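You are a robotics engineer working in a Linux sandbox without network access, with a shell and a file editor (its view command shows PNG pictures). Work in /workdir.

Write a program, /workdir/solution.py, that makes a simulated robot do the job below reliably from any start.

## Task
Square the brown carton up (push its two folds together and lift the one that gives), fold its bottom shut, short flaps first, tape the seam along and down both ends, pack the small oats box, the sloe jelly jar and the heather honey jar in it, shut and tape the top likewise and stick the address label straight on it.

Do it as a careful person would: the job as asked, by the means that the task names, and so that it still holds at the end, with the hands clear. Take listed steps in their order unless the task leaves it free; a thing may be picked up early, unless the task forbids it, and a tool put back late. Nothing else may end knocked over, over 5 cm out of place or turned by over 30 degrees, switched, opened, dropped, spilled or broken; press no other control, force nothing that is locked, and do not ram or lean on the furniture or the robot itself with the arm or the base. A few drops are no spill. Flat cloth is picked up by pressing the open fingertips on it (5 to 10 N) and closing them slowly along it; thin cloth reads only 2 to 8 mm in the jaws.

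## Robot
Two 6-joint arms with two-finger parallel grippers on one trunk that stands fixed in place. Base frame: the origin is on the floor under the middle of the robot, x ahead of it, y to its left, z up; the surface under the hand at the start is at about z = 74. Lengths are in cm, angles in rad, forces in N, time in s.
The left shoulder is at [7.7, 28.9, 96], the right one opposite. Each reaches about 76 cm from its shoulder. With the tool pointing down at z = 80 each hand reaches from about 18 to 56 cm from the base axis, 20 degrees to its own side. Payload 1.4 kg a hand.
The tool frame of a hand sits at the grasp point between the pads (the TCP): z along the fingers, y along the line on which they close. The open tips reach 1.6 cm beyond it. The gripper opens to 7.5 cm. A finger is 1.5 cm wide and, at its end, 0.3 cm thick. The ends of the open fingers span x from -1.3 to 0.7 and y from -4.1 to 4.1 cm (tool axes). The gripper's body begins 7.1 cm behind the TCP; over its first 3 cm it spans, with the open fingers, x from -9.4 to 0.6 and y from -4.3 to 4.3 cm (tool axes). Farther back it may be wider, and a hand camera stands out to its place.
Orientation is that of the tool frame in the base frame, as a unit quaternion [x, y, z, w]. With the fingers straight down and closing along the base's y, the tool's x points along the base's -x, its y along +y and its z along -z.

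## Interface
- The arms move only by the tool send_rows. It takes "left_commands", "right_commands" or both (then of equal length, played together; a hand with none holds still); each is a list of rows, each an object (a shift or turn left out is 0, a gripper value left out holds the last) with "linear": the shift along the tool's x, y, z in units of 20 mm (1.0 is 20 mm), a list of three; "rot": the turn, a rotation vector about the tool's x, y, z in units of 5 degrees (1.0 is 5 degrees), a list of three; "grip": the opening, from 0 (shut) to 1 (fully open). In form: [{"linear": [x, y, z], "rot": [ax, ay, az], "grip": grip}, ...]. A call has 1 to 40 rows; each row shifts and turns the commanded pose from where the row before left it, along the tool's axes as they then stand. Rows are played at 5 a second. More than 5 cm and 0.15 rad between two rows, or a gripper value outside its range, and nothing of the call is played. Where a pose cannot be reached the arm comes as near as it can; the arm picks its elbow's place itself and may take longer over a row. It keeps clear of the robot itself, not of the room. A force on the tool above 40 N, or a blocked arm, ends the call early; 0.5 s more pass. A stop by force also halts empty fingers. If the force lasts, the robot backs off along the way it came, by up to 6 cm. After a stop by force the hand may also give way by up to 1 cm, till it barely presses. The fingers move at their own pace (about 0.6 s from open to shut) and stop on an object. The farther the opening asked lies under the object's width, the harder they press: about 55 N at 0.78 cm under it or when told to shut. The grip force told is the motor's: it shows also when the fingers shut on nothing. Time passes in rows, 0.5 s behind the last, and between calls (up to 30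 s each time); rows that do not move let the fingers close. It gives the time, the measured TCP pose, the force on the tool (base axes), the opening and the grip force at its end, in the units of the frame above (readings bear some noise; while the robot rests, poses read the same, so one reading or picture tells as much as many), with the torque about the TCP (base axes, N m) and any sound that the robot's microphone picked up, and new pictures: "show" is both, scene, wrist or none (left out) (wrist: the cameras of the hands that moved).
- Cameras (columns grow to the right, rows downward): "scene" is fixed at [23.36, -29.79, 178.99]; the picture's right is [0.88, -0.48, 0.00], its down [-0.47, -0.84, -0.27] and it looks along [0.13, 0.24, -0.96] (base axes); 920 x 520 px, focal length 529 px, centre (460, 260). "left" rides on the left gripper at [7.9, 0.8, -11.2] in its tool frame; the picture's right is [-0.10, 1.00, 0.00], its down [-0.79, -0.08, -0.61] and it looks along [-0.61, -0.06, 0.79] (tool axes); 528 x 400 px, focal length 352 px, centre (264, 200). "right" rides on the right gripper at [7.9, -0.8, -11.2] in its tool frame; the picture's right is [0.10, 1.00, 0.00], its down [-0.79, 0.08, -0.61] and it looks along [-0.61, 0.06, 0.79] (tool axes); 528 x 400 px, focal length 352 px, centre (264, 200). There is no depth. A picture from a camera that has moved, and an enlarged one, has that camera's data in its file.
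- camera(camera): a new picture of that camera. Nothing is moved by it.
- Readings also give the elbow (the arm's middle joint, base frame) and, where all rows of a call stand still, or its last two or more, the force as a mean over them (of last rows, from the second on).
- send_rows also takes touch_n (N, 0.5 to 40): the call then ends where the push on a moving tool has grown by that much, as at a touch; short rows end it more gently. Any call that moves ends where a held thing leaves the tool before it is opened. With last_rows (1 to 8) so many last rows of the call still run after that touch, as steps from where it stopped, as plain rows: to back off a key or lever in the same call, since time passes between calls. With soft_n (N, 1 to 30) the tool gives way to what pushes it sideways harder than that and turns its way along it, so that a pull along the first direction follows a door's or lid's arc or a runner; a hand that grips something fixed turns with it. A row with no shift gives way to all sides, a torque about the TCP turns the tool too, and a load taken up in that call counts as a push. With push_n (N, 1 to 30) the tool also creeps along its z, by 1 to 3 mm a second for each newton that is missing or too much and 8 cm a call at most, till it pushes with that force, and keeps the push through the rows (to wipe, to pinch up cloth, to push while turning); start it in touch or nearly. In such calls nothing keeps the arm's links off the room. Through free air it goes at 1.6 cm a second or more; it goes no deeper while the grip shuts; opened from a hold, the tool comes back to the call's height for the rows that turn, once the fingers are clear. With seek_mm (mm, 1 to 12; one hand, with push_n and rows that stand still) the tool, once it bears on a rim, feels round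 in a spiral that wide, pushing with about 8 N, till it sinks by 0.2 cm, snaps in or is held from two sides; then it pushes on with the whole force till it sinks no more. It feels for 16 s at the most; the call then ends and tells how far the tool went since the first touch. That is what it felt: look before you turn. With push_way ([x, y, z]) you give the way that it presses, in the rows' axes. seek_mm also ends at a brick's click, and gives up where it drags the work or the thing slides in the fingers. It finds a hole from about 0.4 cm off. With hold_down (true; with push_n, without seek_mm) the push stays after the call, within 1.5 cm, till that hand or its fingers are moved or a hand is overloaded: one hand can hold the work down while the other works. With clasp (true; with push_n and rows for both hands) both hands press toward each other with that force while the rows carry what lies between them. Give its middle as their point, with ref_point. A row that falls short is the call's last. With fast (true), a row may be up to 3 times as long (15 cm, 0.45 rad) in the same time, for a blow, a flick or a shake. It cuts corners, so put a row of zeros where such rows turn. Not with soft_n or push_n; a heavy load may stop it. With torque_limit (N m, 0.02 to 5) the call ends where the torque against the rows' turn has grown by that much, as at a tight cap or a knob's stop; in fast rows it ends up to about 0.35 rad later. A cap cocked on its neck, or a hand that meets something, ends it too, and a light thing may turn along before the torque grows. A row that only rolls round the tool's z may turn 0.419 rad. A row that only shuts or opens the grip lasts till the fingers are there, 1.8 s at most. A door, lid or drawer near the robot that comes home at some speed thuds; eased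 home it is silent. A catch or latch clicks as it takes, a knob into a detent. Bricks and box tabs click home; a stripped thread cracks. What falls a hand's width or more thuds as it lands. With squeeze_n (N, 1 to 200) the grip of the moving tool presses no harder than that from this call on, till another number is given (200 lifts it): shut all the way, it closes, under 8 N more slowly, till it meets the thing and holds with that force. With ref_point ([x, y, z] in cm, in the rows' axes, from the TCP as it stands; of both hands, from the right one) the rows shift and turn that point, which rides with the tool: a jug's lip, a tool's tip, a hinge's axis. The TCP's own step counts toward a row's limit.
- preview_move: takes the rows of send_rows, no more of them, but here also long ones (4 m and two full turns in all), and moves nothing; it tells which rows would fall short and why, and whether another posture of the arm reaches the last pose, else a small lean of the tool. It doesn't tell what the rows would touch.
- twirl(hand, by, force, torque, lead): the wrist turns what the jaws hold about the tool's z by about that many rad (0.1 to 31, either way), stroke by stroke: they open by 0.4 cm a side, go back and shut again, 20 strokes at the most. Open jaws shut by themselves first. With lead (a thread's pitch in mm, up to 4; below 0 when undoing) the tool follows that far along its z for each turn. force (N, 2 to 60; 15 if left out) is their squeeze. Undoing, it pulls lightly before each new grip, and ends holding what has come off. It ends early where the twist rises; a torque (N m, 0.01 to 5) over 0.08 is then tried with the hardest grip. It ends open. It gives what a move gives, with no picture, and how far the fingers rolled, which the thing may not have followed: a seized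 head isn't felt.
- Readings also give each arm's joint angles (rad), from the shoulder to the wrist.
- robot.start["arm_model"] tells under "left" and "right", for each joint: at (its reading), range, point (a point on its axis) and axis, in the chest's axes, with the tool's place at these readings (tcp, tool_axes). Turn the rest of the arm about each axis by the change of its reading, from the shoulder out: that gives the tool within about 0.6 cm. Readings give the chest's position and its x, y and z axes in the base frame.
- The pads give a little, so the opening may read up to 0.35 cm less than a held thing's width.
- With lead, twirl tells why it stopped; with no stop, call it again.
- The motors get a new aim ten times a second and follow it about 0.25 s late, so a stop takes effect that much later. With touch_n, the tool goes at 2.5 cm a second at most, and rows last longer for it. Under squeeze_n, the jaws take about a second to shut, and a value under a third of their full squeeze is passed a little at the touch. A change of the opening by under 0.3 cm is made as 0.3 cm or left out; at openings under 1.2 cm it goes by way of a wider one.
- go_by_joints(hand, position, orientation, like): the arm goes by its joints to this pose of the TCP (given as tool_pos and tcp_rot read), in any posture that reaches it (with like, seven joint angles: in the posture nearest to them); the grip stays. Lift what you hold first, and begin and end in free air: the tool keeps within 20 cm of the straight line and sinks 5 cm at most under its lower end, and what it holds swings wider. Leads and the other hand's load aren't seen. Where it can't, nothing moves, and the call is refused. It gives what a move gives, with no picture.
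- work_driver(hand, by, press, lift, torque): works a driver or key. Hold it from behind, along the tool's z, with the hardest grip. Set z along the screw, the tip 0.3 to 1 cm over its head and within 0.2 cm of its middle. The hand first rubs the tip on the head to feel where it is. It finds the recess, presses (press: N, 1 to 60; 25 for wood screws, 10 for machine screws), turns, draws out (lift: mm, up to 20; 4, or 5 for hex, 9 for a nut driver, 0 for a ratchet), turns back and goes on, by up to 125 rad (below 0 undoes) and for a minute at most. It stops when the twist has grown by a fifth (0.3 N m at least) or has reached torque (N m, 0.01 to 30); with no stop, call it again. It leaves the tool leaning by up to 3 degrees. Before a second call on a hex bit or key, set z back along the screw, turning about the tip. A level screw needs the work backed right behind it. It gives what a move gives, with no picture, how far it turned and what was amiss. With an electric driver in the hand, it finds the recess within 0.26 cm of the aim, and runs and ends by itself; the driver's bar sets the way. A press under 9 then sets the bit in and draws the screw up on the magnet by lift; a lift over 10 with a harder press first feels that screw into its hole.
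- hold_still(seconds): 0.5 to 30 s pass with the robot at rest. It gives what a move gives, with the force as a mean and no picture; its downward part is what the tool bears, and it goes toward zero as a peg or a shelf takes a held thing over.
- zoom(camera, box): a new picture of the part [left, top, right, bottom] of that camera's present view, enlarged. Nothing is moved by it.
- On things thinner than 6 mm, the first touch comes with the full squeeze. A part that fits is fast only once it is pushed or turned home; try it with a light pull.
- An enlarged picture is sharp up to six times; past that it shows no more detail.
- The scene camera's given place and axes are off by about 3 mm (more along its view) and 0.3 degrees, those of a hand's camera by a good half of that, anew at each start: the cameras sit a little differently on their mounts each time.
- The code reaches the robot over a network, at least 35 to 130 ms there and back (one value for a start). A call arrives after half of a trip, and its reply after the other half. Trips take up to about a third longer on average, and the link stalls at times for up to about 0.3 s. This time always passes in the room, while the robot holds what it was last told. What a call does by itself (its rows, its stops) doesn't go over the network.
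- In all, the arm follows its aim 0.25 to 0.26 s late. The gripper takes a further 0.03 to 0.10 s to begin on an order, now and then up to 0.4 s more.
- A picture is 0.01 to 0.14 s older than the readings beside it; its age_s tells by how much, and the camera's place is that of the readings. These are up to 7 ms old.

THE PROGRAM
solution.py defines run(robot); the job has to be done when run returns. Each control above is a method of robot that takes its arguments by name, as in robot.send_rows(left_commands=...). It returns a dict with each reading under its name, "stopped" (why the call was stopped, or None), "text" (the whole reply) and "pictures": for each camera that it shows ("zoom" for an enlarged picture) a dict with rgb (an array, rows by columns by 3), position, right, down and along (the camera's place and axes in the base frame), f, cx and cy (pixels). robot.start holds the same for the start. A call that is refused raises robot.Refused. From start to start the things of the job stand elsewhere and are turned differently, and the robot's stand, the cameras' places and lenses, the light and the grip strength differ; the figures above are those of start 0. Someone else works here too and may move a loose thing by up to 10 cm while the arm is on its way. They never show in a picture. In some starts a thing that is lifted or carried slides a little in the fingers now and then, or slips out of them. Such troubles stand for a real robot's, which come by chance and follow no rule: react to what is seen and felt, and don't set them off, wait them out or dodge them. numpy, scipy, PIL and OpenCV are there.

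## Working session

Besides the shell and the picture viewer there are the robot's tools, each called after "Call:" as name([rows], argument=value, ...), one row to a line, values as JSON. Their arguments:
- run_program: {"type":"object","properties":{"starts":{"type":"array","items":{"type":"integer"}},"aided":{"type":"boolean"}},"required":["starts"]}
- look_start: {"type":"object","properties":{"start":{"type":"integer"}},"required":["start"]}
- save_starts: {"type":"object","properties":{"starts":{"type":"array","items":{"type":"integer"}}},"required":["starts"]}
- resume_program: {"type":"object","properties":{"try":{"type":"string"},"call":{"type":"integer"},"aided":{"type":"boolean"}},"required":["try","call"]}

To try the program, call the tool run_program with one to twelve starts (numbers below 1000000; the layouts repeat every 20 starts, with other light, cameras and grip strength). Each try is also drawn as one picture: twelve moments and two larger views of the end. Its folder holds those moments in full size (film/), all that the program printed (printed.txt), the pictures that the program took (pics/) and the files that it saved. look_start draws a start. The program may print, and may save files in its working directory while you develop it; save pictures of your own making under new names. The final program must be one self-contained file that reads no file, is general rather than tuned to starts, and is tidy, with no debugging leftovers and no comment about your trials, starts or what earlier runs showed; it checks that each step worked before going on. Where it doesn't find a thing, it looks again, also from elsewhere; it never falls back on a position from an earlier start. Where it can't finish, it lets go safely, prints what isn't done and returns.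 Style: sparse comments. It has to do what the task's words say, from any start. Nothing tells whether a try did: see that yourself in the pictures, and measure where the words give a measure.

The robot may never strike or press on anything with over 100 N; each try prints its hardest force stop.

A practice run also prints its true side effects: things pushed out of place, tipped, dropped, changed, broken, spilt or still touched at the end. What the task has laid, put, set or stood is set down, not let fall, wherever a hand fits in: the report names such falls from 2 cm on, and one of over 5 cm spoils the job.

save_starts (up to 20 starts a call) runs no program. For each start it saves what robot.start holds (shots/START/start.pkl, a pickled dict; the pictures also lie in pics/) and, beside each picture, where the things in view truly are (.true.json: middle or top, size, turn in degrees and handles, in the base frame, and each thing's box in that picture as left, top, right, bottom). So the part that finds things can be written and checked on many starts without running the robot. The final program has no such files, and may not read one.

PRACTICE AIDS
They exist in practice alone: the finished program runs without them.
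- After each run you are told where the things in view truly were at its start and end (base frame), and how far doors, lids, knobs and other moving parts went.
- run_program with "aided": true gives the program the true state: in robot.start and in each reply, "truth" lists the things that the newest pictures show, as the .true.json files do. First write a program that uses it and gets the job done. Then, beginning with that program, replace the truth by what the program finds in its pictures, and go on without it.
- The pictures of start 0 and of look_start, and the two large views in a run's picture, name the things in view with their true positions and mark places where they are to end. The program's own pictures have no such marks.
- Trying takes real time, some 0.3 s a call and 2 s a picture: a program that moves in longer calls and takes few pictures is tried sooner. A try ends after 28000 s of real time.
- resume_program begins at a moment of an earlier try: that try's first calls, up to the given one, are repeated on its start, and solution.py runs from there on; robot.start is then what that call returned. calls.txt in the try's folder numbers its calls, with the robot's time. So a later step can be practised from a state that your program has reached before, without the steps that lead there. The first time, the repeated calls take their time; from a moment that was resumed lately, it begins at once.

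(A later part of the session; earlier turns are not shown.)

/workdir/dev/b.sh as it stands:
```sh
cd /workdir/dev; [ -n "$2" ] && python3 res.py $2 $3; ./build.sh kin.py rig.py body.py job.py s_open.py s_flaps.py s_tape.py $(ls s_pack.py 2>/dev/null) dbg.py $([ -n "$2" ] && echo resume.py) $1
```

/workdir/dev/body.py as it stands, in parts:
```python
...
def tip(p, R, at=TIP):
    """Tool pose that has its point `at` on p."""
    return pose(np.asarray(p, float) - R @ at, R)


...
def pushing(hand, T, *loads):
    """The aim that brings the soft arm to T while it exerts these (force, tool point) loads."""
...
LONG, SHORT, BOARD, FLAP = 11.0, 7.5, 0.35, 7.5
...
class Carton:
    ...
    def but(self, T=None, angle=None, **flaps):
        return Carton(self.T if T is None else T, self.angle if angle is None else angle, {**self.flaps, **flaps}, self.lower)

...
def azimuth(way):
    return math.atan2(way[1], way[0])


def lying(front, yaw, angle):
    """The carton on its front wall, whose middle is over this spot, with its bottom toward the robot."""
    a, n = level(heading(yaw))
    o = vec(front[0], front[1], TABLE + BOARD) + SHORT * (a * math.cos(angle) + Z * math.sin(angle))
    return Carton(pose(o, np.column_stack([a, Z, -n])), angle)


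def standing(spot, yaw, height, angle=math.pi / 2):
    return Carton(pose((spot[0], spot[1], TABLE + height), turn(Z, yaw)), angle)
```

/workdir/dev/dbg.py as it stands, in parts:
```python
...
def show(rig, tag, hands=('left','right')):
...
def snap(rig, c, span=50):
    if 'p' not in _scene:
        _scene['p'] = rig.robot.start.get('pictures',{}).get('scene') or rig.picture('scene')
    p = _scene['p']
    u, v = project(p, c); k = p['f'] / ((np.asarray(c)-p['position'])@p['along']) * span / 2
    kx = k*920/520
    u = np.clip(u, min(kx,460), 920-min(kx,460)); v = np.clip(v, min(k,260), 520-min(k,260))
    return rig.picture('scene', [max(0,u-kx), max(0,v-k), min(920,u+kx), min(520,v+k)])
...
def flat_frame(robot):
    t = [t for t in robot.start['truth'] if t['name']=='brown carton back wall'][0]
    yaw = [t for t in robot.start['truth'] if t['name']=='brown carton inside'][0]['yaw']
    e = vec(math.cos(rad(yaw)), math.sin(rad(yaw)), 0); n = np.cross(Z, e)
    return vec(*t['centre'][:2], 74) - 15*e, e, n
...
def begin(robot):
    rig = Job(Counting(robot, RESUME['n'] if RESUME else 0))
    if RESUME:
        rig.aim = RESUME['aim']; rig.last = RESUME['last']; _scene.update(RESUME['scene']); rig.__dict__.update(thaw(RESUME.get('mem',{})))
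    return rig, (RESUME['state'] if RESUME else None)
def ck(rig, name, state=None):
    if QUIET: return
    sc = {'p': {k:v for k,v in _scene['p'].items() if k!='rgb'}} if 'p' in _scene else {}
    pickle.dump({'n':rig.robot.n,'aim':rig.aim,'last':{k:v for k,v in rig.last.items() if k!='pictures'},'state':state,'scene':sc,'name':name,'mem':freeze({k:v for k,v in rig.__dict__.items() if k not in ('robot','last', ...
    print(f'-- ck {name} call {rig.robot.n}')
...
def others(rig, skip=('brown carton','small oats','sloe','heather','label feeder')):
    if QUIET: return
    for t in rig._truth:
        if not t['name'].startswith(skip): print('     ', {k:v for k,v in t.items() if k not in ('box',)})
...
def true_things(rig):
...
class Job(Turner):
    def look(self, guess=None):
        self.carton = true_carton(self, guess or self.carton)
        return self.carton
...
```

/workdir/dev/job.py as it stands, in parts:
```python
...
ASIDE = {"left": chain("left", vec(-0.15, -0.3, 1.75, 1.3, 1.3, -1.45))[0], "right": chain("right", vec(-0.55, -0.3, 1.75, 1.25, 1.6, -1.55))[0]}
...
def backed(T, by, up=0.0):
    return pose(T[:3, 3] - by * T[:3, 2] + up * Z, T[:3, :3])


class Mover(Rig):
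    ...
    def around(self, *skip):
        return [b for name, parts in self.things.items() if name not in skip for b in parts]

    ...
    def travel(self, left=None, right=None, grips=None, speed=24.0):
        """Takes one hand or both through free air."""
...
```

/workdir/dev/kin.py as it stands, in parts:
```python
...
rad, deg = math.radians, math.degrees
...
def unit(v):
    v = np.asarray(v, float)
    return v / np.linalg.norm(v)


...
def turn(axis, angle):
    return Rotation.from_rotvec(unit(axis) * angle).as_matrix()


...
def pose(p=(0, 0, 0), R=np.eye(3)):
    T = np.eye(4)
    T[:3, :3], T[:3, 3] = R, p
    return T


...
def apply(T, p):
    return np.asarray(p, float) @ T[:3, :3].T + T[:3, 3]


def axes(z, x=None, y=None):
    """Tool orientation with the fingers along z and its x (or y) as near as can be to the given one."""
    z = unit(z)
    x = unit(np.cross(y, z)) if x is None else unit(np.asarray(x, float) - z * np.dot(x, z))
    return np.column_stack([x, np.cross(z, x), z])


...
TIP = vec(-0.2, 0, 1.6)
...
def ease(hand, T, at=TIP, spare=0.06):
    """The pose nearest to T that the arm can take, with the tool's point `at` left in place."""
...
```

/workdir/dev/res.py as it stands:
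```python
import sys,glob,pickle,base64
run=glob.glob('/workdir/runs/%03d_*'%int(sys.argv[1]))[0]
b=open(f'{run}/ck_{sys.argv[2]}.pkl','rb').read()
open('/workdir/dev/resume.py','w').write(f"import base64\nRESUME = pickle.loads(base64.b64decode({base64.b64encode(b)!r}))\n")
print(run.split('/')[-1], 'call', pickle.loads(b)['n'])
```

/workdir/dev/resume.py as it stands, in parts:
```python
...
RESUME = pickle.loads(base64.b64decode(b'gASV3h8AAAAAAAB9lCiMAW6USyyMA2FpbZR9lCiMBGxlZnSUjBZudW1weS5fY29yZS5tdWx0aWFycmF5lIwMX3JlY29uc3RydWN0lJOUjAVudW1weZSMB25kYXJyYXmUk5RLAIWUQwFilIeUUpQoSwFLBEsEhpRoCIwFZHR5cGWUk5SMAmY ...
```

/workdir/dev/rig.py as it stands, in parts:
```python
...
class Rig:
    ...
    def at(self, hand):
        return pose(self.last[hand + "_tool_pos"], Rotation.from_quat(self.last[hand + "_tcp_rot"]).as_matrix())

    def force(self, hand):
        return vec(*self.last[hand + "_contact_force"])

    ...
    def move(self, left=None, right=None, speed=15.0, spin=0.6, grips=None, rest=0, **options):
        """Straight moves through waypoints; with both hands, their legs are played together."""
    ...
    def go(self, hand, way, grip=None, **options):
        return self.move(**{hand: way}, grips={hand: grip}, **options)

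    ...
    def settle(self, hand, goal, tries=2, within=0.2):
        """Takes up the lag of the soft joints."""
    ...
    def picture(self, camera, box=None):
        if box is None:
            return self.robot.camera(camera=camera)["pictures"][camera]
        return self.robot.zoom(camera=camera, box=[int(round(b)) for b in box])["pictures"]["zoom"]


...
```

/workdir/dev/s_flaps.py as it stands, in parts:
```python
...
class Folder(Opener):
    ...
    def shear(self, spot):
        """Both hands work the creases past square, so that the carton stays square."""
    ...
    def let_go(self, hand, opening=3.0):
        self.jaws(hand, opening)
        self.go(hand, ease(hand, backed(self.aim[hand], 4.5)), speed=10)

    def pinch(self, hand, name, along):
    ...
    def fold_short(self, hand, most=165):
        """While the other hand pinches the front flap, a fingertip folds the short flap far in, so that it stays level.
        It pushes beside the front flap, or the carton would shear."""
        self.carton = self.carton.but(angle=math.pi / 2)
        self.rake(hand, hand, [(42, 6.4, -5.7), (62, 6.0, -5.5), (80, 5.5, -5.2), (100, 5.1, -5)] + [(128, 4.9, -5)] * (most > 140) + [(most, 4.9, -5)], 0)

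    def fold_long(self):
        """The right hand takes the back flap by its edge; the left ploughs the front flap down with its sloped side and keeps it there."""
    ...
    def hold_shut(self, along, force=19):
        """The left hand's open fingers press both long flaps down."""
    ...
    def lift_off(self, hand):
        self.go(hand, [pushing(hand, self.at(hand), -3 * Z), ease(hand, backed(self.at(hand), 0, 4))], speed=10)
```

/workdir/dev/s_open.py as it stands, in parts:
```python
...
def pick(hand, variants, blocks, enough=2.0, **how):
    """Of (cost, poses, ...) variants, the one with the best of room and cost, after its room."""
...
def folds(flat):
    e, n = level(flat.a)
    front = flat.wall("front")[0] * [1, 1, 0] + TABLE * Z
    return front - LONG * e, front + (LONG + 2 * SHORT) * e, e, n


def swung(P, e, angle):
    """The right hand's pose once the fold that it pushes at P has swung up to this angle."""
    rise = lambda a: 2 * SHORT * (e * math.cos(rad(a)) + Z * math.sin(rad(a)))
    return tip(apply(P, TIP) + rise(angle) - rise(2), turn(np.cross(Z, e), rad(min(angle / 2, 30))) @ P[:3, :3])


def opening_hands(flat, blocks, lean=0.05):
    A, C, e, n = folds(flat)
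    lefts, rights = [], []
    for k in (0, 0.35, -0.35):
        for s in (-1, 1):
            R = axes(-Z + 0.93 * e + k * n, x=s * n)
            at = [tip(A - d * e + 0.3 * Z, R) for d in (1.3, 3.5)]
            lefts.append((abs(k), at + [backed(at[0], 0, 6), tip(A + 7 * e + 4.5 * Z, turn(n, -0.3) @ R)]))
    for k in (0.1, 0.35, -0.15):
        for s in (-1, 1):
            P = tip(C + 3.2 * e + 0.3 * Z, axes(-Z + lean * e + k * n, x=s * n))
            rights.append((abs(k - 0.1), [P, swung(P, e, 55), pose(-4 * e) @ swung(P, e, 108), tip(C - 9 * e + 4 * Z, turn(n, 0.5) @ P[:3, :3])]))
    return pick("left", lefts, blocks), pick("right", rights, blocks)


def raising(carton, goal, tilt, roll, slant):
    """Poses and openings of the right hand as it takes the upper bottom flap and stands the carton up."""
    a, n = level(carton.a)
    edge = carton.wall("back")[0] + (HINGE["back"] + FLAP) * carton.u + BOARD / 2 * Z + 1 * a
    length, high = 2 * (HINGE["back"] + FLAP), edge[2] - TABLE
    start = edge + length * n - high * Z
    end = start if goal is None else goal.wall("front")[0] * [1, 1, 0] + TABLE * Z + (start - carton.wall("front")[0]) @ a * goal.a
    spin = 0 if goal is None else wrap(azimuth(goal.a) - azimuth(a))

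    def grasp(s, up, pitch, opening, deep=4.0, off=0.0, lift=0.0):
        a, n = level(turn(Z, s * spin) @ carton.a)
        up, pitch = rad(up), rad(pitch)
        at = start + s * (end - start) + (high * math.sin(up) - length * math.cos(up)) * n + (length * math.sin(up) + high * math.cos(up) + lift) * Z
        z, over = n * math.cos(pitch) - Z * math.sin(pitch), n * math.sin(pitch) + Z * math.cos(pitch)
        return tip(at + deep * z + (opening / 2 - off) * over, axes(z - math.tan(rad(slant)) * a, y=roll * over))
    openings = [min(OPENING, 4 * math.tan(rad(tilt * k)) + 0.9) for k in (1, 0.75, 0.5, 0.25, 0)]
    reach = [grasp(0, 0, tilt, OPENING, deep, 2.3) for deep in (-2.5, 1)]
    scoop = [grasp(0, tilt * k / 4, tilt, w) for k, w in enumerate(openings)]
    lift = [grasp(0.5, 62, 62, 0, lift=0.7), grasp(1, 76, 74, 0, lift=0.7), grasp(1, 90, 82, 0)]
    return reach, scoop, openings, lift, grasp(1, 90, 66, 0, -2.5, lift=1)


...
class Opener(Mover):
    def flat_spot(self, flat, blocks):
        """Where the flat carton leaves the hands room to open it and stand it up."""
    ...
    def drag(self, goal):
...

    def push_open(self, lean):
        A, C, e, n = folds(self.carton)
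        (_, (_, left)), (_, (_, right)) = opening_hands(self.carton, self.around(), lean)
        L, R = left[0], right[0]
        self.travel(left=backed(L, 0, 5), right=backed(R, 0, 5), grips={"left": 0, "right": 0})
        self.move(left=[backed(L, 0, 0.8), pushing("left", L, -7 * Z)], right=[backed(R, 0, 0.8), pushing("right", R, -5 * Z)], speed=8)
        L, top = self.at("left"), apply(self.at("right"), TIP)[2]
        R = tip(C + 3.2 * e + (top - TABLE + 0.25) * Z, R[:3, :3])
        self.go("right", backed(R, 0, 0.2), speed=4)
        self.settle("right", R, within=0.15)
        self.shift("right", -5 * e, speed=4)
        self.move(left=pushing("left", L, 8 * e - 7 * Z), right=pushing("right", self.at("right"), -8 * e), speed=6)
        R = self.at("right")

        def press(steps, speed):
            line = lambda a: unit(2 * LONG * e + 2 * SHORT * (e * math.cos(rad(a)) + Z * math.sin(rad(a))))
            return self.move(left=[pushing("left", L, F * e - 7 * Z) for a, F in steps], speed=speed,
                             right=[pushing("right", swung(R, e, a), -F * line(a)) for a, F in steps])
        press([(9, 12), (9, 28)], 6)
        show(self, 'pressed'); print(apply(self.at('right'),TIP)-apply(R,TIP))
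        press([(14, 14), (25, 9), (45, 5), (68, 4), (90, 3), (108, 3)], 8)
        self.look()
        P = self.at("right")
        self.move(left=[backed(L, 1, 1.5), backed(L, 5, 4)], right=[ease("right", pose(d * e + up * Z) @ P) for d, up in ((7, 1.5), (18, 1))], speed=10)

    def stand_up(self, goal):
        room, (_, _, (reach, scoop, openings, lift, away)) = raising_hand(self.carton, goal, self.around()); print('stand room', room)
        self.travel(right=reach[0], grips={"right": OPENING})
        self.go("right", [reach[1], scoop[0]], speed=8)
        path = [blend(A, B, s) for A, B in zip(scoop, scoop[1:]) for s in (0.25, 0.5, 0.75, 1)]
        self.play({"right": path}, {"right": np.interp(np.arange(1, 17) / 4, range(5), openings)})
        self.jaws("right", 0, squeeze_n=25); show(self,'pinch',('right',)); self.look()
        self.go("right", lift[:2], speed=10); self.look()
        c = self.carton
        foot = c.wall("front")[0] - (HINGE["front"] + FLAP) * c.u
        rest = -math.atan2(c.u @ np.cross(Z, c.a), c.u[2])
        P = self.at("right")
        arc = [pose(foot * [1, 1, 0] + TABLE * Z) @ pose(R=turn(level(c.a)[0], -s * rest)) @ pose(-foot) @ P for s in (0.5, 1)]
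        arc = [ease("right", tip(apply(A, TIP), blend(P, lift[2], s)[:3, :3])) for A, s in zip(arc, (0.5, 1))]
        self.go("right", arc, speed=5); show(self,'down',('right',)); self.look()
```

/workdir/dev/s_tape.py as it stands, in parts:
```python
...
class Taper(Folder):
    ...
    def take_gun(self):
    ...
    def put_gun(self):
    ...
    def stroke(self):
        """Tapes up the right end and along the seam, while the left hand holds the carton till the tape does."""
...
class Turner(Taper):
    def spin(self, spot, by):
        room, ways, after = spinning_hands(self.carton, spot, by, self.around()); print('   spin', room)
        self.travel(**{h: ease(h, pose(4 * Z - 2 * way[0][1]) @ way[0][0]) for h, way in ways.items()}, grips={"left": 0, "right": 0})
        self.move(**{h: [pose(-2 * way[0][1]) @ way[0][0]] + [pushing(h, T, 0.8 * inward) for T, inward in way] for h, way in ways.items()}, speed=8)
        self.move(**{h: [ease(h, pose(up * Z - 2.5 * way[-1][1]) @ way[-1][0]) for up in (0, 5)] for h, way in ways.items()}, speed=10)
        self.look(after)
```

```bash
cd /workdir/dev; cat > e21.py <<'EOF'
def run(robot):
    rig, st = begin(robot); at = RESUME['name'] if RESUME else 'start'
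    if at == 'start':
        c,e,n=flat_frame(robot); rig.edge=20; true_things(rig); rig.carton=lying(c,azimuth(e),rad(2))
        rig.travel(**ASIDE,grips={'left':0,'right':0}); rig.look()
        for _ in range(2):
            spot,room = rig.flat_spot(rig.carton, rig.around()); print('spot',room)
            if spot is rig.carton: break
            rig.drag(spot); rig.look(spot)
        c=rig.carton; A,C,e,n=folds(c)
        rig.push_open(0.05); rig.look(lying(A+11*e,azimuth(e),rad(42))); ck(rig,'lying'); at='lying'
        if rig.carton.angle<0.4: return
    if at == 'lying':
        goal = standing((40,-16),rad(-80),12.6,rad(45))
        rig.stand_up(goal); rig.let_go('right',5); rig.look(goal); ck(rig,'stand'); at = 'stand'
    if at == 'stand':
        rig.shear(standing((38,-12),rad(-75),12.6)); ck(rig,'square'); at = 'square'
    if at == 'square':
        rig.let_go('right'); rig.look()
        rig.fold_short('right'); rig.look(rig.carton.but(right=1.5))
        if rig.carton.flaps['right']<1.2: return
        rig.let_go('left'); rig.travel(left=ease('left',pose(-7*rig.carton.a)@rig.aim['left'])); rig.pinch('right','front',8); rig.look()
        rig.fold_short('left'); rig.look(rig.carton.but(left=1.5)); ck(rig,'short'); at = 'short'
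        if rig.carton.flaps['left']<1.2: return
    if at == 'short':
        rig.let_go('right'); rig.travel(left=ease('left',pose(-6*rig.carton.a-8*rig.carton.b)@rig.aim['left'])); rig.look(); rig.fold_long(); rig.look(rig.carton.but(front=0.8,back=0.8)); ck(rig,'long'); at='long'
        if min(rig.carton.flaps['front'],rig.carton.flaps['back'])<0.6: return
    if at == 'long':
        rig.lift_off('left'); rig.hold_shut(-7); rig.look(); rig.lift_off('right'); rig.look(); ck(rig,'held'); at='held'
    if at=='held':
        rig.take_gun(); rig.stroke(); ck(rig,'cut'); rig.put_gun(); rig.look(); others(rig); ck(rig,'put'); at='put'
    if at=='put':
        for k in range(3):
            rig.spin((38,-13), ((rad(105)-azimuth(rig.carton.a))%(2*math.pi))/(3-k))
        rig.look(rig.carton.but(rig.carton.T@pose(R=turn(Z,math.pi)))); ck(rig,'spun'); at='spun'
    if at=='spun':
        rig.hold_shut(-7); rig.take_gun(); rig.stroke(); rig.put_gun(); rig.look(); others(rig); ck(rig,'taped'); snap(rig,rig.carton.o,40)
EOF
./b.sh e21.py
```

```text
built
```

Call:
run_program(starts=[27], aided=true)

```text
start 27: the program ran to its end; ended at 42 s after 19 calls; force stops 0; side effects: none; picture: runs/065_start27/film.png
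truly, at the start (base frame, cm): brown carton middle [38.3, -16.7, 74.2], turned -110.0 degrees; small oats box middle [46.3, 27.3, 75.8], turned 80.0 degrees; brown carton inside top [34.1, -15.2, 81.8], turned -110.0 degrees; sloe jelly jar middle [28.2, 15.1, 77.1], turned -118.0 degrees; heather honey jar middle [23.0, 27.1, 77.1], turned 69.0 degrees; address label middle [45.1, 9.6, 81.5], turned -124.0 degrees; brown carton left bottom flap middle [31.5, -10.5, 74.8], turned to 0.0 degrees (shut 90.0, open 0.0); brown carton front bottom flap middle [29.9, -13.7, 74.2], turned to 0.0 degrees (shut 90.0, open 0.0); brown carton left wall middle [39.5, -13.4, 74.8], turned to 2.0 degrees (shut 90.0, open 0.0); brown carton back bottom flap middle [24.8, -27.8, 75.1], turned to 0.0 degrees (shut 90.0, open 0.0); brown carton left top flap middle [47.5, -16.3, 74.8], turned to 0.0 degrees (shut 90.0, open 0.0); brown carton back wall middle [33.2, -30.8, 75.1], turned to 178.0 degrees (shut 90.0, open 0.0); brown carton front top flap middle [46.6, -19.7, 74.2], turned to 0.0 degrees (shut 90.0, open 0.0); label feeder middle [47.3, 8.1, 77.7], turned -124.0 degrees; brown carton back top flap middle [41.6, -33.8, 75.1], turned to 0.0 degrees (shut 90.0, open 0.0)
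truly, at the end (base frame, cm): small oats box middle [46.3, 27.3, 75.8], turned 80.0 degrees; brown carton inside top [29.6, -13.2, 81.8], turned -83.0 degrees; sloe jelly jar middle [28.2, 15.1, 77.1], turned -118.0 degrees; heather honey jar middle [23.0, 27.1, 77.1], turned 69.0 degrees; address label middle [45.1, 9.6, 81.5], turned -124.0 degrees; brown carton left wall middle [33.6, -9.2, 74.8], turned to 2.0 degrees (shut 90.0, open 0.0); brown carton left bottom flap middle [25.2, -10.3, 74.8], turned to 0.0 degrees (shut 90.0, open 0.0); brown carton left top flap middle [42.0, -8.1, 74.8], turned to -0.0 degrees (shut 90.0, open 0.0); brown carton right wall middle [36.4, -31.0, 74.4], turned to 2.0 degrees (shut 90.0, open 0.0); brown carton front bottom flap middle [25.2, -13.8, 74.2], turned to 0.0 degrees (shut 90.0, open 0.0); brown carton back wall middle [36.0, -27.5, 75.1], turned to 178.0 degrees (shut 90.0, open 0.0); brown carton back bottom flap middle [27.2, -28.6, 75.1], turned to 0.1 degrees (shut 90.0, open 0.0); label feeder middle [47.3, 8.1, 77.7], turned -124.0 degrees; brown carton front top flap middle [42.9, -11.5, 74.2], turned to 0.4 degrees (shut 90.0, open 0.0); brown carton right top flap middle [44.9, -29.9, 74.4], turned to -0.0 degrees (shut 90.0, open 0.0); brown carton back top flap middle [44.8, -26.4, 75.1], turned to 0.1 degrees (shut 90.0, open 0.0)
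truly, parts that move: brown carton left bottom flap turns from 90 (shut) to 0 (open) degrees: 0 at the start, 0 to 0 on the way, 0 at the end; brown carton front bottom flap turns from 90 (shut) to 0 (open) degrees: 0 at the start, 0 to 0 on the way, 0 at the end; brown carton left wall turns from 90 (shut) to 0 (open) degrees: 2 at the start, 2 to 2 on the way, 2 at the end; brown carton back bottom flap turns from 90 (shut) to 0 (open) degrees: 0 at the start, 0 to 0.1 on the way, 0.1 at the end; brown carton left top flap turns from 90 (shut) to 0 (open) degrees: 0 at the start, 0 to 0 on the way, -0 at the end; brown carton back wall turns from 90 (shut) to 0 (open) degrees: 178 at the start, 178 to 178 on the way, 178 at the end; brown carton front top flap turns from 90 (shut) to 0 (open) degrees: 0 at the start, 0 to 0.4 on the way, 0.4 at the end; brown carton back top flap turns from 90 (shut) to 0 (open) degrees: 0 at the start, 0 to 0.1 on the way, 0.1 at the end
   o[ 35.7 -23.7  74.7] yaw-110 [ 0.94 -0.34  0.  ] th2.0 
spot 1.9085812769959505
   o[ 35.6 -22.7  74.6] yaw-82 [0.99 0.13 0.  ] th2.0 
spot 1.8296255953405343
   ! stop at 33.8 stopped in row 15 (left hand): the arm was blocked (hand on something outside); the commanded pose is now the measured one 
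[33.8] pressed | l [31.8 -0.9 75. ] e[0. 0. 0.] r0.0 F[0 2 0] w0.00 | r [ 37.2 -39.5  77.2] e[0. 0. 0.] r0.0 F[1 0 0] w0.00 STOP stopped in row 15 (left hand): the arm was blocked (hand on something outside); the commanded pose is now the  // stops so far: 1
[ 0.14 -1.1   1.71]
   o[ 35.2 -21.6  74.6] yaw-80 [ 0.99  0.17 -0.  ] th2.0 
   o[ 35.  -20.1  74.6] yaw-83 [ 0.99  0.13 -0.  ] th2.0 
-- ck lying call 19
```

View /workdir/runs/065_start27/film.png

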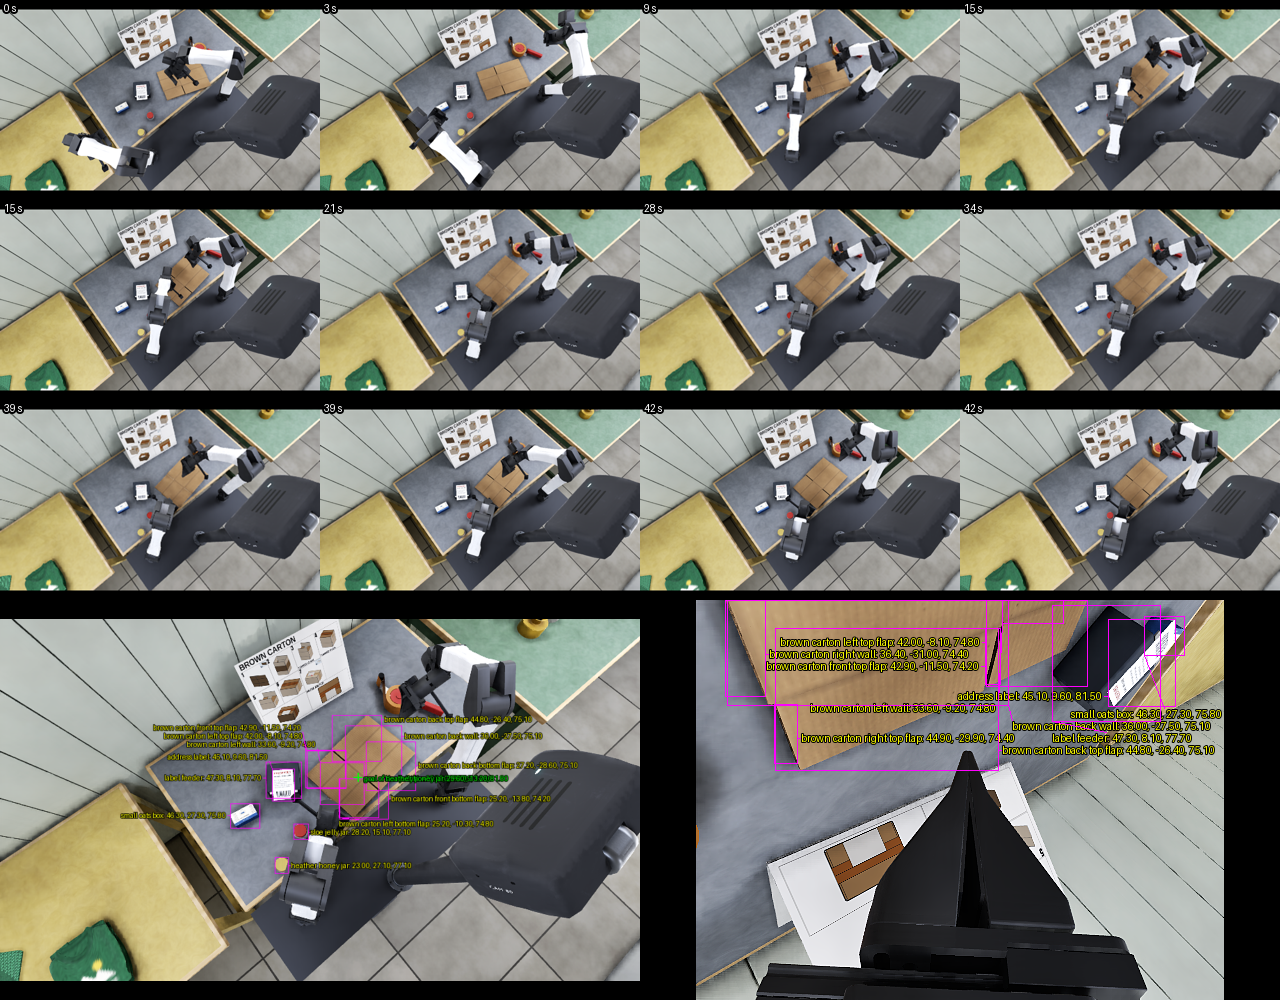

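```bash
cd /workdir/dev; cat > e22.py <<'EOF'
def run(robot):
    rig, st = begin(robot)
    c,e,n=flat_frame(robot); rig.edge=20; true_things(rig); rig.carton=lying(c,azimuth(e),rad(2))
    rig.travel(**ASIDE,grips={'left':0,'right':0}); rig.look()
    for _ in range(2):
        spot,room = rig.flat_spot(rig.carton, rig.around()); print('spot',room)
        if spot is rig.carton: break
        rig.drag(spot); rig.look(spot)
    ck(rig,'flat')
    self=rig
    A, C, e, n = folds(self.carton)
    (r1, (_, left)), (r2, (_, right)) = opening_hands(self.carton, self.around(), -0.5); print(r1,r2)
    L, R = left[0], right[0]
    self.travel(left=backed(L, 0, 5), right=backed(R, 0, 5), grips={"left": 0, "right": 0})
    self.move(left=[backed(L, 0, 0.8), pushing("left", L, -7 * Z)], right=[backed(R, 0, 0.8), pushing("right", R, -4 * Z)], speed=8)
    L, R = self.at("left"), self.at("right")
    self.go("right", pushing("right", pose(-6*e)@R, -3*Z-2*e), speed=4); show(self,'touch'); self.look()
    R = self.at('right'); L=self.at('left')
    for F,up in ((8,0),(8,1),(8,2),(8,3),(10,3),(12,3),(14,3.5),(16,4),(18,4),(20,4)):
        self.move(left=pushing("left", L, F * e - 6 * Z), right=pushing("right", backed(R,0,up), -F * e), speed=5)
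        print(F,up,apply(self.at('right'),TIP)-apply(R,TIP),self.force('right'),end=''); self.look()
        if self.carton.angle>0.2: break
    self.picture('right'); snap(self,C,30)
EOF
./b.sh e22.py
```

```text
built
```

Call:
run_program(starts=[27], aided=true)

```text
start 27: the program ran to its end; ended at 37 s after 33 calls; force stops 0; side effects: parcel is still touched; parcel right is still touched; picture: runs/066_start27/film.png
truly, at the start (base frame, cm): brown carton middle [38.3, -16.7, 74.2], turned -110.0 degrees; small oats box middle [46.3, 27.3, 75.8], turned 80.0 degrees; brown carton inside top [34.1, -15.2, 81.8], turned -110.0 degrees; sloe jelly jar middle [28.2, 15.1, 77.1], turned -118.0 degrees; heather honey jar middle [23.0, 27.1, 77.1], turned 69.0 degrees; address label middle [45.1, 9.6, 81.5], turned -124.0 degrees; brown carton left bottom flap middle [31.5, -10.5, 74.8], turned to 0.0 degrees (shut 90.0, open 0.0); brown carton front bottom flap middle [29.9, -13.7, 74.2], turned to 0.0 degrees (shut 90.0, open 0.0); brown carton left wall middle [39.5, -13.4, 74.8], turned to 2.0 degrees (shut 90.0, open 0.0); brown carton back bottom flap middle [24.8, -27.8, 75.1], turned to 0.0 degrees (shut 90.0, open 0.0); brown carton left top flap middle [47.5, -16.3, 74.8], turned to 0.0 degrees (shut 90.0, open 0.0); brown carton back wall middle [33.2, -30.8, 75.1], turned to 178.0 degrees (shut 90.0, open 0.0); brown carton front top flap middle [46.6, -19.7, 74.2], turned to 0.0 degrees (shut 90.0, open 0.0); label feeder middle [47.3, 8.1, 77.7], turned -124.0 degrees; brown carton back top flap middle [41.6, -33.8, 75.1], turned to 0.0 degrees (shut 90.0, open 0.0)
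truly, at the end (base frame, cm): small oats box middle [46.3, 27.3, 75.8], turned 80.0 degrees; brown carton inside top [29.7, -12.6, 83.0], turned -84.0 degrees; sloe jelly jar middle [28.2, 15.1, 77.1], turned -118.0 degrees; heather honey jar middle [23.0, 27.1, 77.1], turned 69.0 degrees; address label middle [45.1, 9.6, 81.5], turned -124.0 degrees; brown carton right wall middle [36.2, -31.2, 77.4], turned to 2.0 degrees (shut 90.0, open 0.0); brown carton left wall middle [33.8, -9.3, 75.6], turned to 2.0 degrees (shut 90.0, open 0.0); brown carton left bottom flap middle [25.3, -10.2, 75.7], turned to 0.0 degrees (shut 90.0, open 0.0); brown carton right bottom flap middle [27.7, -32.1, 77.5], turned to -0.0 degrees (shut 90.0, open 0.0); brown carton back wall middle [35.8, -27.6, 77.7], turned to 178.0 degrees (shut 90.0, open 0.0); brown carton left top flap middle [42.2, -8.4, 75.6], turned to 0.0 degrees (shut 90.0, open 0.0); brown carton front bottom flap middle [25.3, -13.8, 75.4], turned to 0.0 degrees (shut 90.0, open 0.0); brown carton back bottom flap middle [26.9, -28.6, 77.8], turned to 0.0 degrees (shut 90.0, open 0.0); red tape gun middle [43.6, -52.5, 76.9], turned 24.0 degrees; brown carton back top flap middle [44.6, -26.6, 77.6], turned to 0.0 degrees (shut 90.0, open 0.0); brown carton front top flap middle [43.0, -11.9, 75.2], turned to 0.0 degrees (shut 90.0, open 0.0)
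truly, parts that move: brown carton left bottom flap turns from 90 (shut) to 0 (open) degrees: 0 at the start, 0 to 0 on the way, 0 at the end; brown carton front bottom flap turns from 90 (shut) to 0 (open) degrees: 0 at the start, 0 to 0 on the way, 0 at the end; brown carton left wall turns from 90 (shut) to 0 (open) degrees: 2 at the start, 2 to 2 on the way, 2 at the end; brown carton back bottom flap turns from 90 (shut) to 0 (open) degrees: 0 at the start, 0 to 0 on the way, 0 at the end; brown carton left top flap turns from 90 (shut) to 0 (open) degrees: 0 at the start, 0 to 0 on the way, 0 at the end; brown carton back wall turns from 90 (shut) to 0 (open) degrees: 178 at the start, 178 to 178 on the way, 178 at the end; brown carton front top flap turns from 90 (shut) to 0 (open) degrees: 0 at the start, 0 to 0 on the way, 0 at the end; brown carton back top flap turns from 90 (shut) to 0 (open) degrees: 0 at the start, 0 to 0 on the way, 0 at the end
   o[ 35.7 -23.7  74.7] yaw-110 [ 0.94 -0.34  0.  ] th2.0 
spot 1.9085812769959505
   o[ 35.5 -22.7  74.6] yaw-82 [0.99 0.15 0.  ] th2.0 
spot 1.880033077653084
-- ck flat call 7
2.0 -0.6196230256804511
[25.4] touch | l [31.5 -0.8 74.8] e[ 1.8 -2.   3.3] r8.2 F[-6  7 15] w0.00 | r [ 37.3 -40.1  75.7] e[ 0.9 -1.6  0. ] r3.4 F[ 1 -4  3] w0.00
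   o[ 35.4 -21.7  74.6] yaw-82 [0.99 0.13 0.  ] th2.0 
8 0 [-0.63  1.37  0.2 ] [ 0.8 -5.5 -0.6]   o[ 35.1 -20.3  74.7] yaw-83 [ 0.99  0.12 -0.  ] th2.2 
8 1 [-0.65  1.38  0.55] [ 0.5 -6.  -3.1]   o[ 35.1 -20.3  74.8] yaw-83 [ 0.99  0.12 -0.  ] th2.1 
8 2 [-0.71  1.42  1.59] [ 0.4 -5.5 -1.8]   o[ 35.1 -20.3  75.3] yaw-83 [ 0.99  0.11 -0.01] th2.1 
8 3 [-0.79  1.49  2.67] [ 1.6 -5.3 -1.7]   o[ 35.  -20.3  75.9] yaw-83 [ 0.99  0.11 -0.01] th2.2 
10 3 [-0.81  1.54  2.77] [ 1.1 -6.9 -0.3]   o[ 35.  -20.3  75.9] yaw-84 [ 0.99  0.11 -0.01] th2.1 
12 3 [-0.8   1.62  2.8 ] [ 1.5 -8.9  0. ]   o[ 35.  -20.3  75.9] yaw-84 [ 0.99  0.11 -0.01] th2.1 
14 3.5 [-0.8   1.68  3.24] [  2.2 -10.4  -0.6]   o[ 35.  -20.3  76.1] yaw-84 [ 0.99  0.11 -0.01] th2.1 
16 4 [-0.86  1.82  3.89] [  2.8 -13.7  -0.2]   o[ 35.  -20.2  76.4] yaw-84 [ 0.99  0.11 -0.01] th2.0 
18 4 [-0.88  1.87  4.08] [  1.1 -13.7   0.1]   o[ 35.  -20.2  76.5] yaw-84 [ 0.99  0.11 -0.01] th2.2 
20 4 [-0.9   1.93  4.12] [  3.8 -16.9   0.1]   o[ 35.  -20.2  76.5] yaw-84 [ 0.99  0.11 -0.01] th2.2
```

```bash
cd /workdir/dev; cat > e22.py <<'EOF'
def run(robot):
    rig, st = begin(robot)
    self=rig
    A, C, e, n = folds(self.carton)
    (r1, (_, left)), (r2, (_, right)) = opening_hands(self.carton, self.around(), -0.5); print(r1,r2)
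    L, R = left[0], right[0]
    self.travel(left=backed(L, 0, 5), right=backed(R, 0, 5), grips={"left": 0, "right": 0})
    self.move(left=[backed(L, 0, 0.8), pushing("left", L, -7 * Z)], right=[backed(R, 0, 0.8), pushing("right", R, -4 * Z)], speed=8)
    L, R = self.at("left"), self.at("right"); show(self,'down')
    self.go("right", pushing("right", pose(-6*e)@R, -3*Z-2*e), speed=4); 
    self.move(left=pushing("left", L, 6 * e - 6 * Z), right=pushing("right", self.at('right'), -6 * e-3*Z), speed=5)
    show(self,'touch'); self.look()
    L=self.at('left'); R0=self.at('right')
    for h in (0.65,0.85,0.45,1.0):
        self.move(left=pushing('left',L,-6*Z),right=pose(1.5*e+h*Z)@R0,speed=5)
        goal=pose(0.8*e+h*Z)@R0
        self.settle('right',goal,tries=3,within=0.08); print('h',h,apply(self.at('right'),TIP)-apply(R0,TIP))
        base=self.aim['right']
        self.move(left=pushing("left", L, 6 * e - 6 * Z),right=pushing('right',pose(-0.8*e)@base,-6*e),speed=5)
        R = self.at('right'); print('  in',apply(R,TIP)-apply(R0,TIP))
        for F,up in ((10,1),(13,1.5),(16,2),(19,2),(22,2)):
            self.move(left=pushing("left", L, F * e - 6 * Z), right=pushing("right", backed(R,0,up), -F * e), speed=5)
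            print(F,up,apply(self.at('right'),TIP)-apply(R,TIP),self.force('right'),end=''); self.look()
            if self.carton.angle>0.06: break
        if self.carton.angle>0.06: break
        self.move(left=pushing("left", L, 4 * e - 6 * Z), right=pushing("right", R, -4 * e), speed=8)
    self.picture('right'); snap(self,C,20)
EOF
./b.sh e22.py 66 flat
```

```text
066_start27 call 7
built
```

Call:
resume_program(try="066_start27", call=7, aided=true)

```text
start 27: the program ran to its end; ended at 35 s after 16 calls; force stops 0; side effects: parcel is still touched; parcel right is still touched; parcel back is still touched; picture: runs/067_start27/film.png
truly, at the start (base frame, cm): brown carton middle [38.3, -16.7, 74.2], turned -110.0 degrees; small oats box middle [46.3, 27.3, 75.8], turned 80.0 degrees; brown carton inside top [34.1, -15.2, 81.8], turned -110.0 degrees; sloe jelly jar middle [28.2, 15.1, 77.1], turned -118.0 degrees; heather honey jar middle [23.0, 27.1, 77.1], turned 69.0 degrees; address label middle [45.1, 9.6, 81.5], turned -124.0 degrees; brown carton left bottom flap middle [31.5, -10.5, 74.8], turned to 0.0 degrees (shut 90.0, open 0.0); brown carton front bottom flap middle [29.9, -13.7, 74.2], turned to 0.0 degrees (shut 90.0, open 0.0); brown carton left wall middle [39.5, -13.4, 74.8], turned to 2.0 degrees (shut 90.0, open 0.0); brown carton back bottom flap middle [24.8, -27.8, 75.1], turned to 0.0 degrees (shut 90.0, open 0.0); brown carton left top flap middle [47.5, -16.3, 74.8], turned to 0.0 degrees (shut 90.0, open 0.0); brown carton back wall middle [33.2, -30.8, 75.1], turned to 178.0 degrees (shut 90.0, open 0.0); brown carton front top flap middle [46.6, -19.7, 74.2], turned to 0.0 degrees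 (shut 90.0, open 0.0); label feeder middle [47.3, 8.1, 77.7], turned -124.0 degrees; brown carton back top flap middle [41.6, -33.8, 75.1], turned to 0.0 degrees (shut 90.0, open 0.0)
truly, at the end (base frame, cm): small oats box middle [46.3, 27.3, 75.8], turned 80.0 degrees; brown carton inside top [29.8, -13.5, 81.8], turned -82.0 degrees; sloe jelly jar middle [28.2, 15.1, 77.1], turned -118.0 degrees; heather honey jar middle [23.0, 27.1, 77.1], turned 69.0 degrees; address label middle [45.1, 9.6, 81.5], turned -124.0 degrees; brown carton right wall middle [36.8, -31.2, 75.0], turned to 5.9 degrees (shut 90.0, open 0.0); brown carton left wall middle [33.8, -9.3, 75.3], turned to 5.9 degrees (shut 90.0, open 0.0); brown carton right bottom flap middle [28.4, -32.3, 75.0], turned to -0.0 degrees (shut 90.0, open 0.0); brown carton left bottom flap middle [25.3, -10.5, 75.3], turned to 0.0 degrees (shut 90.0, open 0.0); brown carton back wall middle [36.3, -27.6, 76.1], turned to 174.1 degrees (shut 90.0, open 0.0); brown carton left top flap middle [42.2, -8.1, 75.3], turned to 0.0 degrees (shut 90.0, open 0.0); brown carton back bottom flap middle [27.5, -28.8, 76.1], turned to 0.0 degrees (shut 90.0, open 0.0); brown carton front bottom flap middle [25.5, -14.1, 74.2], turned to 0.0 degrees (shut 90.0, open 0.0); red tape gun middle [43.6, -52.5, 76.9], turned 24.0 degrees; brown carton back top flap middle [45.1, -26.4, 76.1], turned to 0.0 degrees (shut 90.0, open 0.0); brown carton front top flap middle [43.1, -11.6, 74.2], turned to 0.0 degrees (shut 90.0, open 0.0)
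truly, parts that move: brown carton left bottom flap turns from 90 (shut) to 0 (open) degrees: 0 at the start, 0 to 0 on the way, 0 at the end; brown carton front bottom flap turns from 90 (shut) to 0 (open) degrees: 0 at the start, 0 to 0 on the way, 0 at the end; brown carton left wall turns from 90 (shut) to 0 (open) degrees: 2 at the start, 2 to 5.9 on the way, 5.9 at the end; brown carton back bottom flap turns from 90 (shut) to 0 (open) degrees: 0 at the start, 0 to 0 on the way, 0 at the end; brown carton left top flap turns from 90 (shut) to 0 (open) degrees: 0 at the start, 0 to 0 on the way, 0 at the end; brown carton back wall turns from 90 (shut) to 0 (open) degrees: 178 at the start, 174.1 to 178 on the way, 174.1 at the end; brown carton front top flap turns from 90 (shut) to 0 (open) degrees: 0 at the start, 0 to 0 on the way, 0 at the end; brown carton back top flap turns from 90 (shut) to 0 (open) degrees: 0 at the start, 0 to 0 on the way, 0 at the end
2.0 -0.6196230256804511
[23.0] down | l [31.5 -0.8 74.8] e[ 1.8 -2.   3.3] r7.9 F[-6  7 16] w0.00 | r [ 38.2 -45.4  76.2] e[ 0.5 -0.1  1.6] r1.2 F[-1  1  6] w0.00
[26.9] touch | l [31.4 -0.9 74.9] e[1.3 1.  0.7] r4.6 F[-2  7  7] w0.00 | r [ 36.6 -38.8  75.8] e[ 1.5 -1.9  0.1] r5.6 F[ 0 -3  2] w0.00
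   o[ 35.1 -20.4  74.7] yaw-84 [ 0.99  0.11 -0.  ] th2.2 
h 0.65 [-0.14 -0.53  0.43]
  in [0.12 0.11 0.71]
10 1 [0.   0.12 0.7 ] [  2.9 -10.4  -2. ]   o[ 35.3 -20.2  75. ] yaw-82 [0.99 0.14 0.  ] th2.8 
13 1.5 [-0.04  0.29  1.16] [  1.6 -11.8  -1.7]   o[ 35.3 -20.2  75.1] yaw-82 [0.99 0.14 0.  ] th5.9
```

```bash
cd /workdir/dev; python3 - <<'EOF'
s=open('s_open.py').read()
a=s.index('def swung'); b=s.index('def raising(')
s=s[:a]+'''def swung(P, e, angle):
    """The right hand's pose once the fold that it pushes at P has swung up to this angle."""
    rise = lambda a: (2 * SHORT - min(1.5, (a - 2) / 40)) * (e * math.cos(rad(a)) + Z * math.sin(rad(a)))
    return tip(apply(P, TIP) + rise(angle) - rise(2), turn(np.cross(Z, e), rad(min(angle / 4, 12))) @ P[:3, :3])


def opening_hands(flat, blocks):
    A, C, e, n = folds(flat)
    lefts, rights = [], []
    for k, s in itertools.product((0, 0.35, -0.35), (-1, 1)):
        for lean in (0.8, 0.55):
            R = axes(-Z + lean * e + k * n, x=s * n)
            at = [tip(A - d * e + 0.3 * Z, R) for d in (1.3, 3.5)]
            lefts.append((abs(k) + 0.8 - lean, at + [backed(at[0], 0, 6), tip(A + 7 * e + 4.5 * Z, turn(n, -0.2) @ R)]))
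        for lean in (0.5, 0.4):
            P = tip(C + 2.5 * e + 0.3 * Z, axes(-Z - lean * e + 0.7 * k * n, x=s * n))
            rights.append((abs(k) + 2 * (0.5 - lean), [P, swung(P, e, 55), pose(-4 * e) @ swung(P, e, 108), tip(C - 9 * e + 4 * Z, turn(n, 0.1) @ P[:3, :3])]))
    return pick("left", lefts, blocks), pick("right", rights, blocks)


'''+s[b:]
a=s.index('    def push_open'); b=s.index('    def stand_up')
s=s[:a]+'''    def push_open(self):
        """The left fingertips stop one fold; the corner of the right ones pushes into the notch of the other and lifts it."""
        A, C, e, n = folds(self.carton)
        (_, (_, left)), (_, (_, right)) = opening_hands(self.carton, self.around())
        L, R = left[0], right[0]
        self.travel(left=backed(L, 0, 5), right=backed(R, 0, 5), grips={"left": 0, "right": 0})
        self.move(left=[backed(L, 0, 0.8), pushing("left", L, -5 * Z)], right=[backed(R, 0, 0.8), pushing("right", R, -4 * Z)], speed=8)
        L = self.at("left")
        self.go("right", pushing("right", pose(-5 * e) @ self.at("right"), -3 * Z - 2 * e), speed=5)
        self.move(left=pushing("left", L, 6 * e - 6 * Z), right=pushing("right", self.at("right"), -6 * e - 3 * Z), speed=6)
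        L, low = self.at("left"), self.at("right")
        span = lambda: np.linalg.norm(apply(self.at("right"), TIP) - apply(self.at("left"), TIP))

        def press(steps, speed):
            line = lambda a: unit(2 * LONG * e + 2 * SHORT * (e * math.cos(rad(a)) + Z * math.sin(rad(a))))
            self.move(left=[pushing("left", L, F * e - 6 * Z) for a, F in steps], speed=speed,
                      right=[pushing("right", swung(R, e, a), -F * line(a)) for a, F in steps])
        for height in (0.65, 0.9, 0.45):
            self.move(left=pushing("left", L, -6 * Z), right=pose(1.5 * e + height * Z) @ low, speed=6)
            self.settle("right", pose(0.8 * e + height * Z) @ low, tries=3, within=0.1)
            self.move(left=pushing("left", L, 6 * e - 6 * Z), right=pushing("right", pose(-0.8 * e) @ self.aim["right"], -6 * e), speed=6)
            R, flat = self.at("right"), span()
            press([(6, 11), (10, 21), (18, 14), (28, 9), (42, 6)], 7); print('   open', height, apply(R,TIP)-apply(low,TIP), flat-span())
            if span() < flat - 1.2:
                press([(68, 4), (90, 3), (108, 3)], 8)
                break
            press([(20, 8), (3, 5)], 8)
        P = self.at("right"); self.look()
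        self.move(left=[backed(L, 1, 1.5), backed(L, 5, 4)], right=[ease("right", pose(d * e + up * Z) @ P) for d, up in ((7, 2.5), (15, 3))], speed=10)

'''+s[b:]
open('s_open.py','w').write(s)
s=open('e21.py').read().replace('push_open(0.05)','push_open()'); open('e21.py','w').write(s)
EOF
./b.sh e21.py
```

```text
built
```

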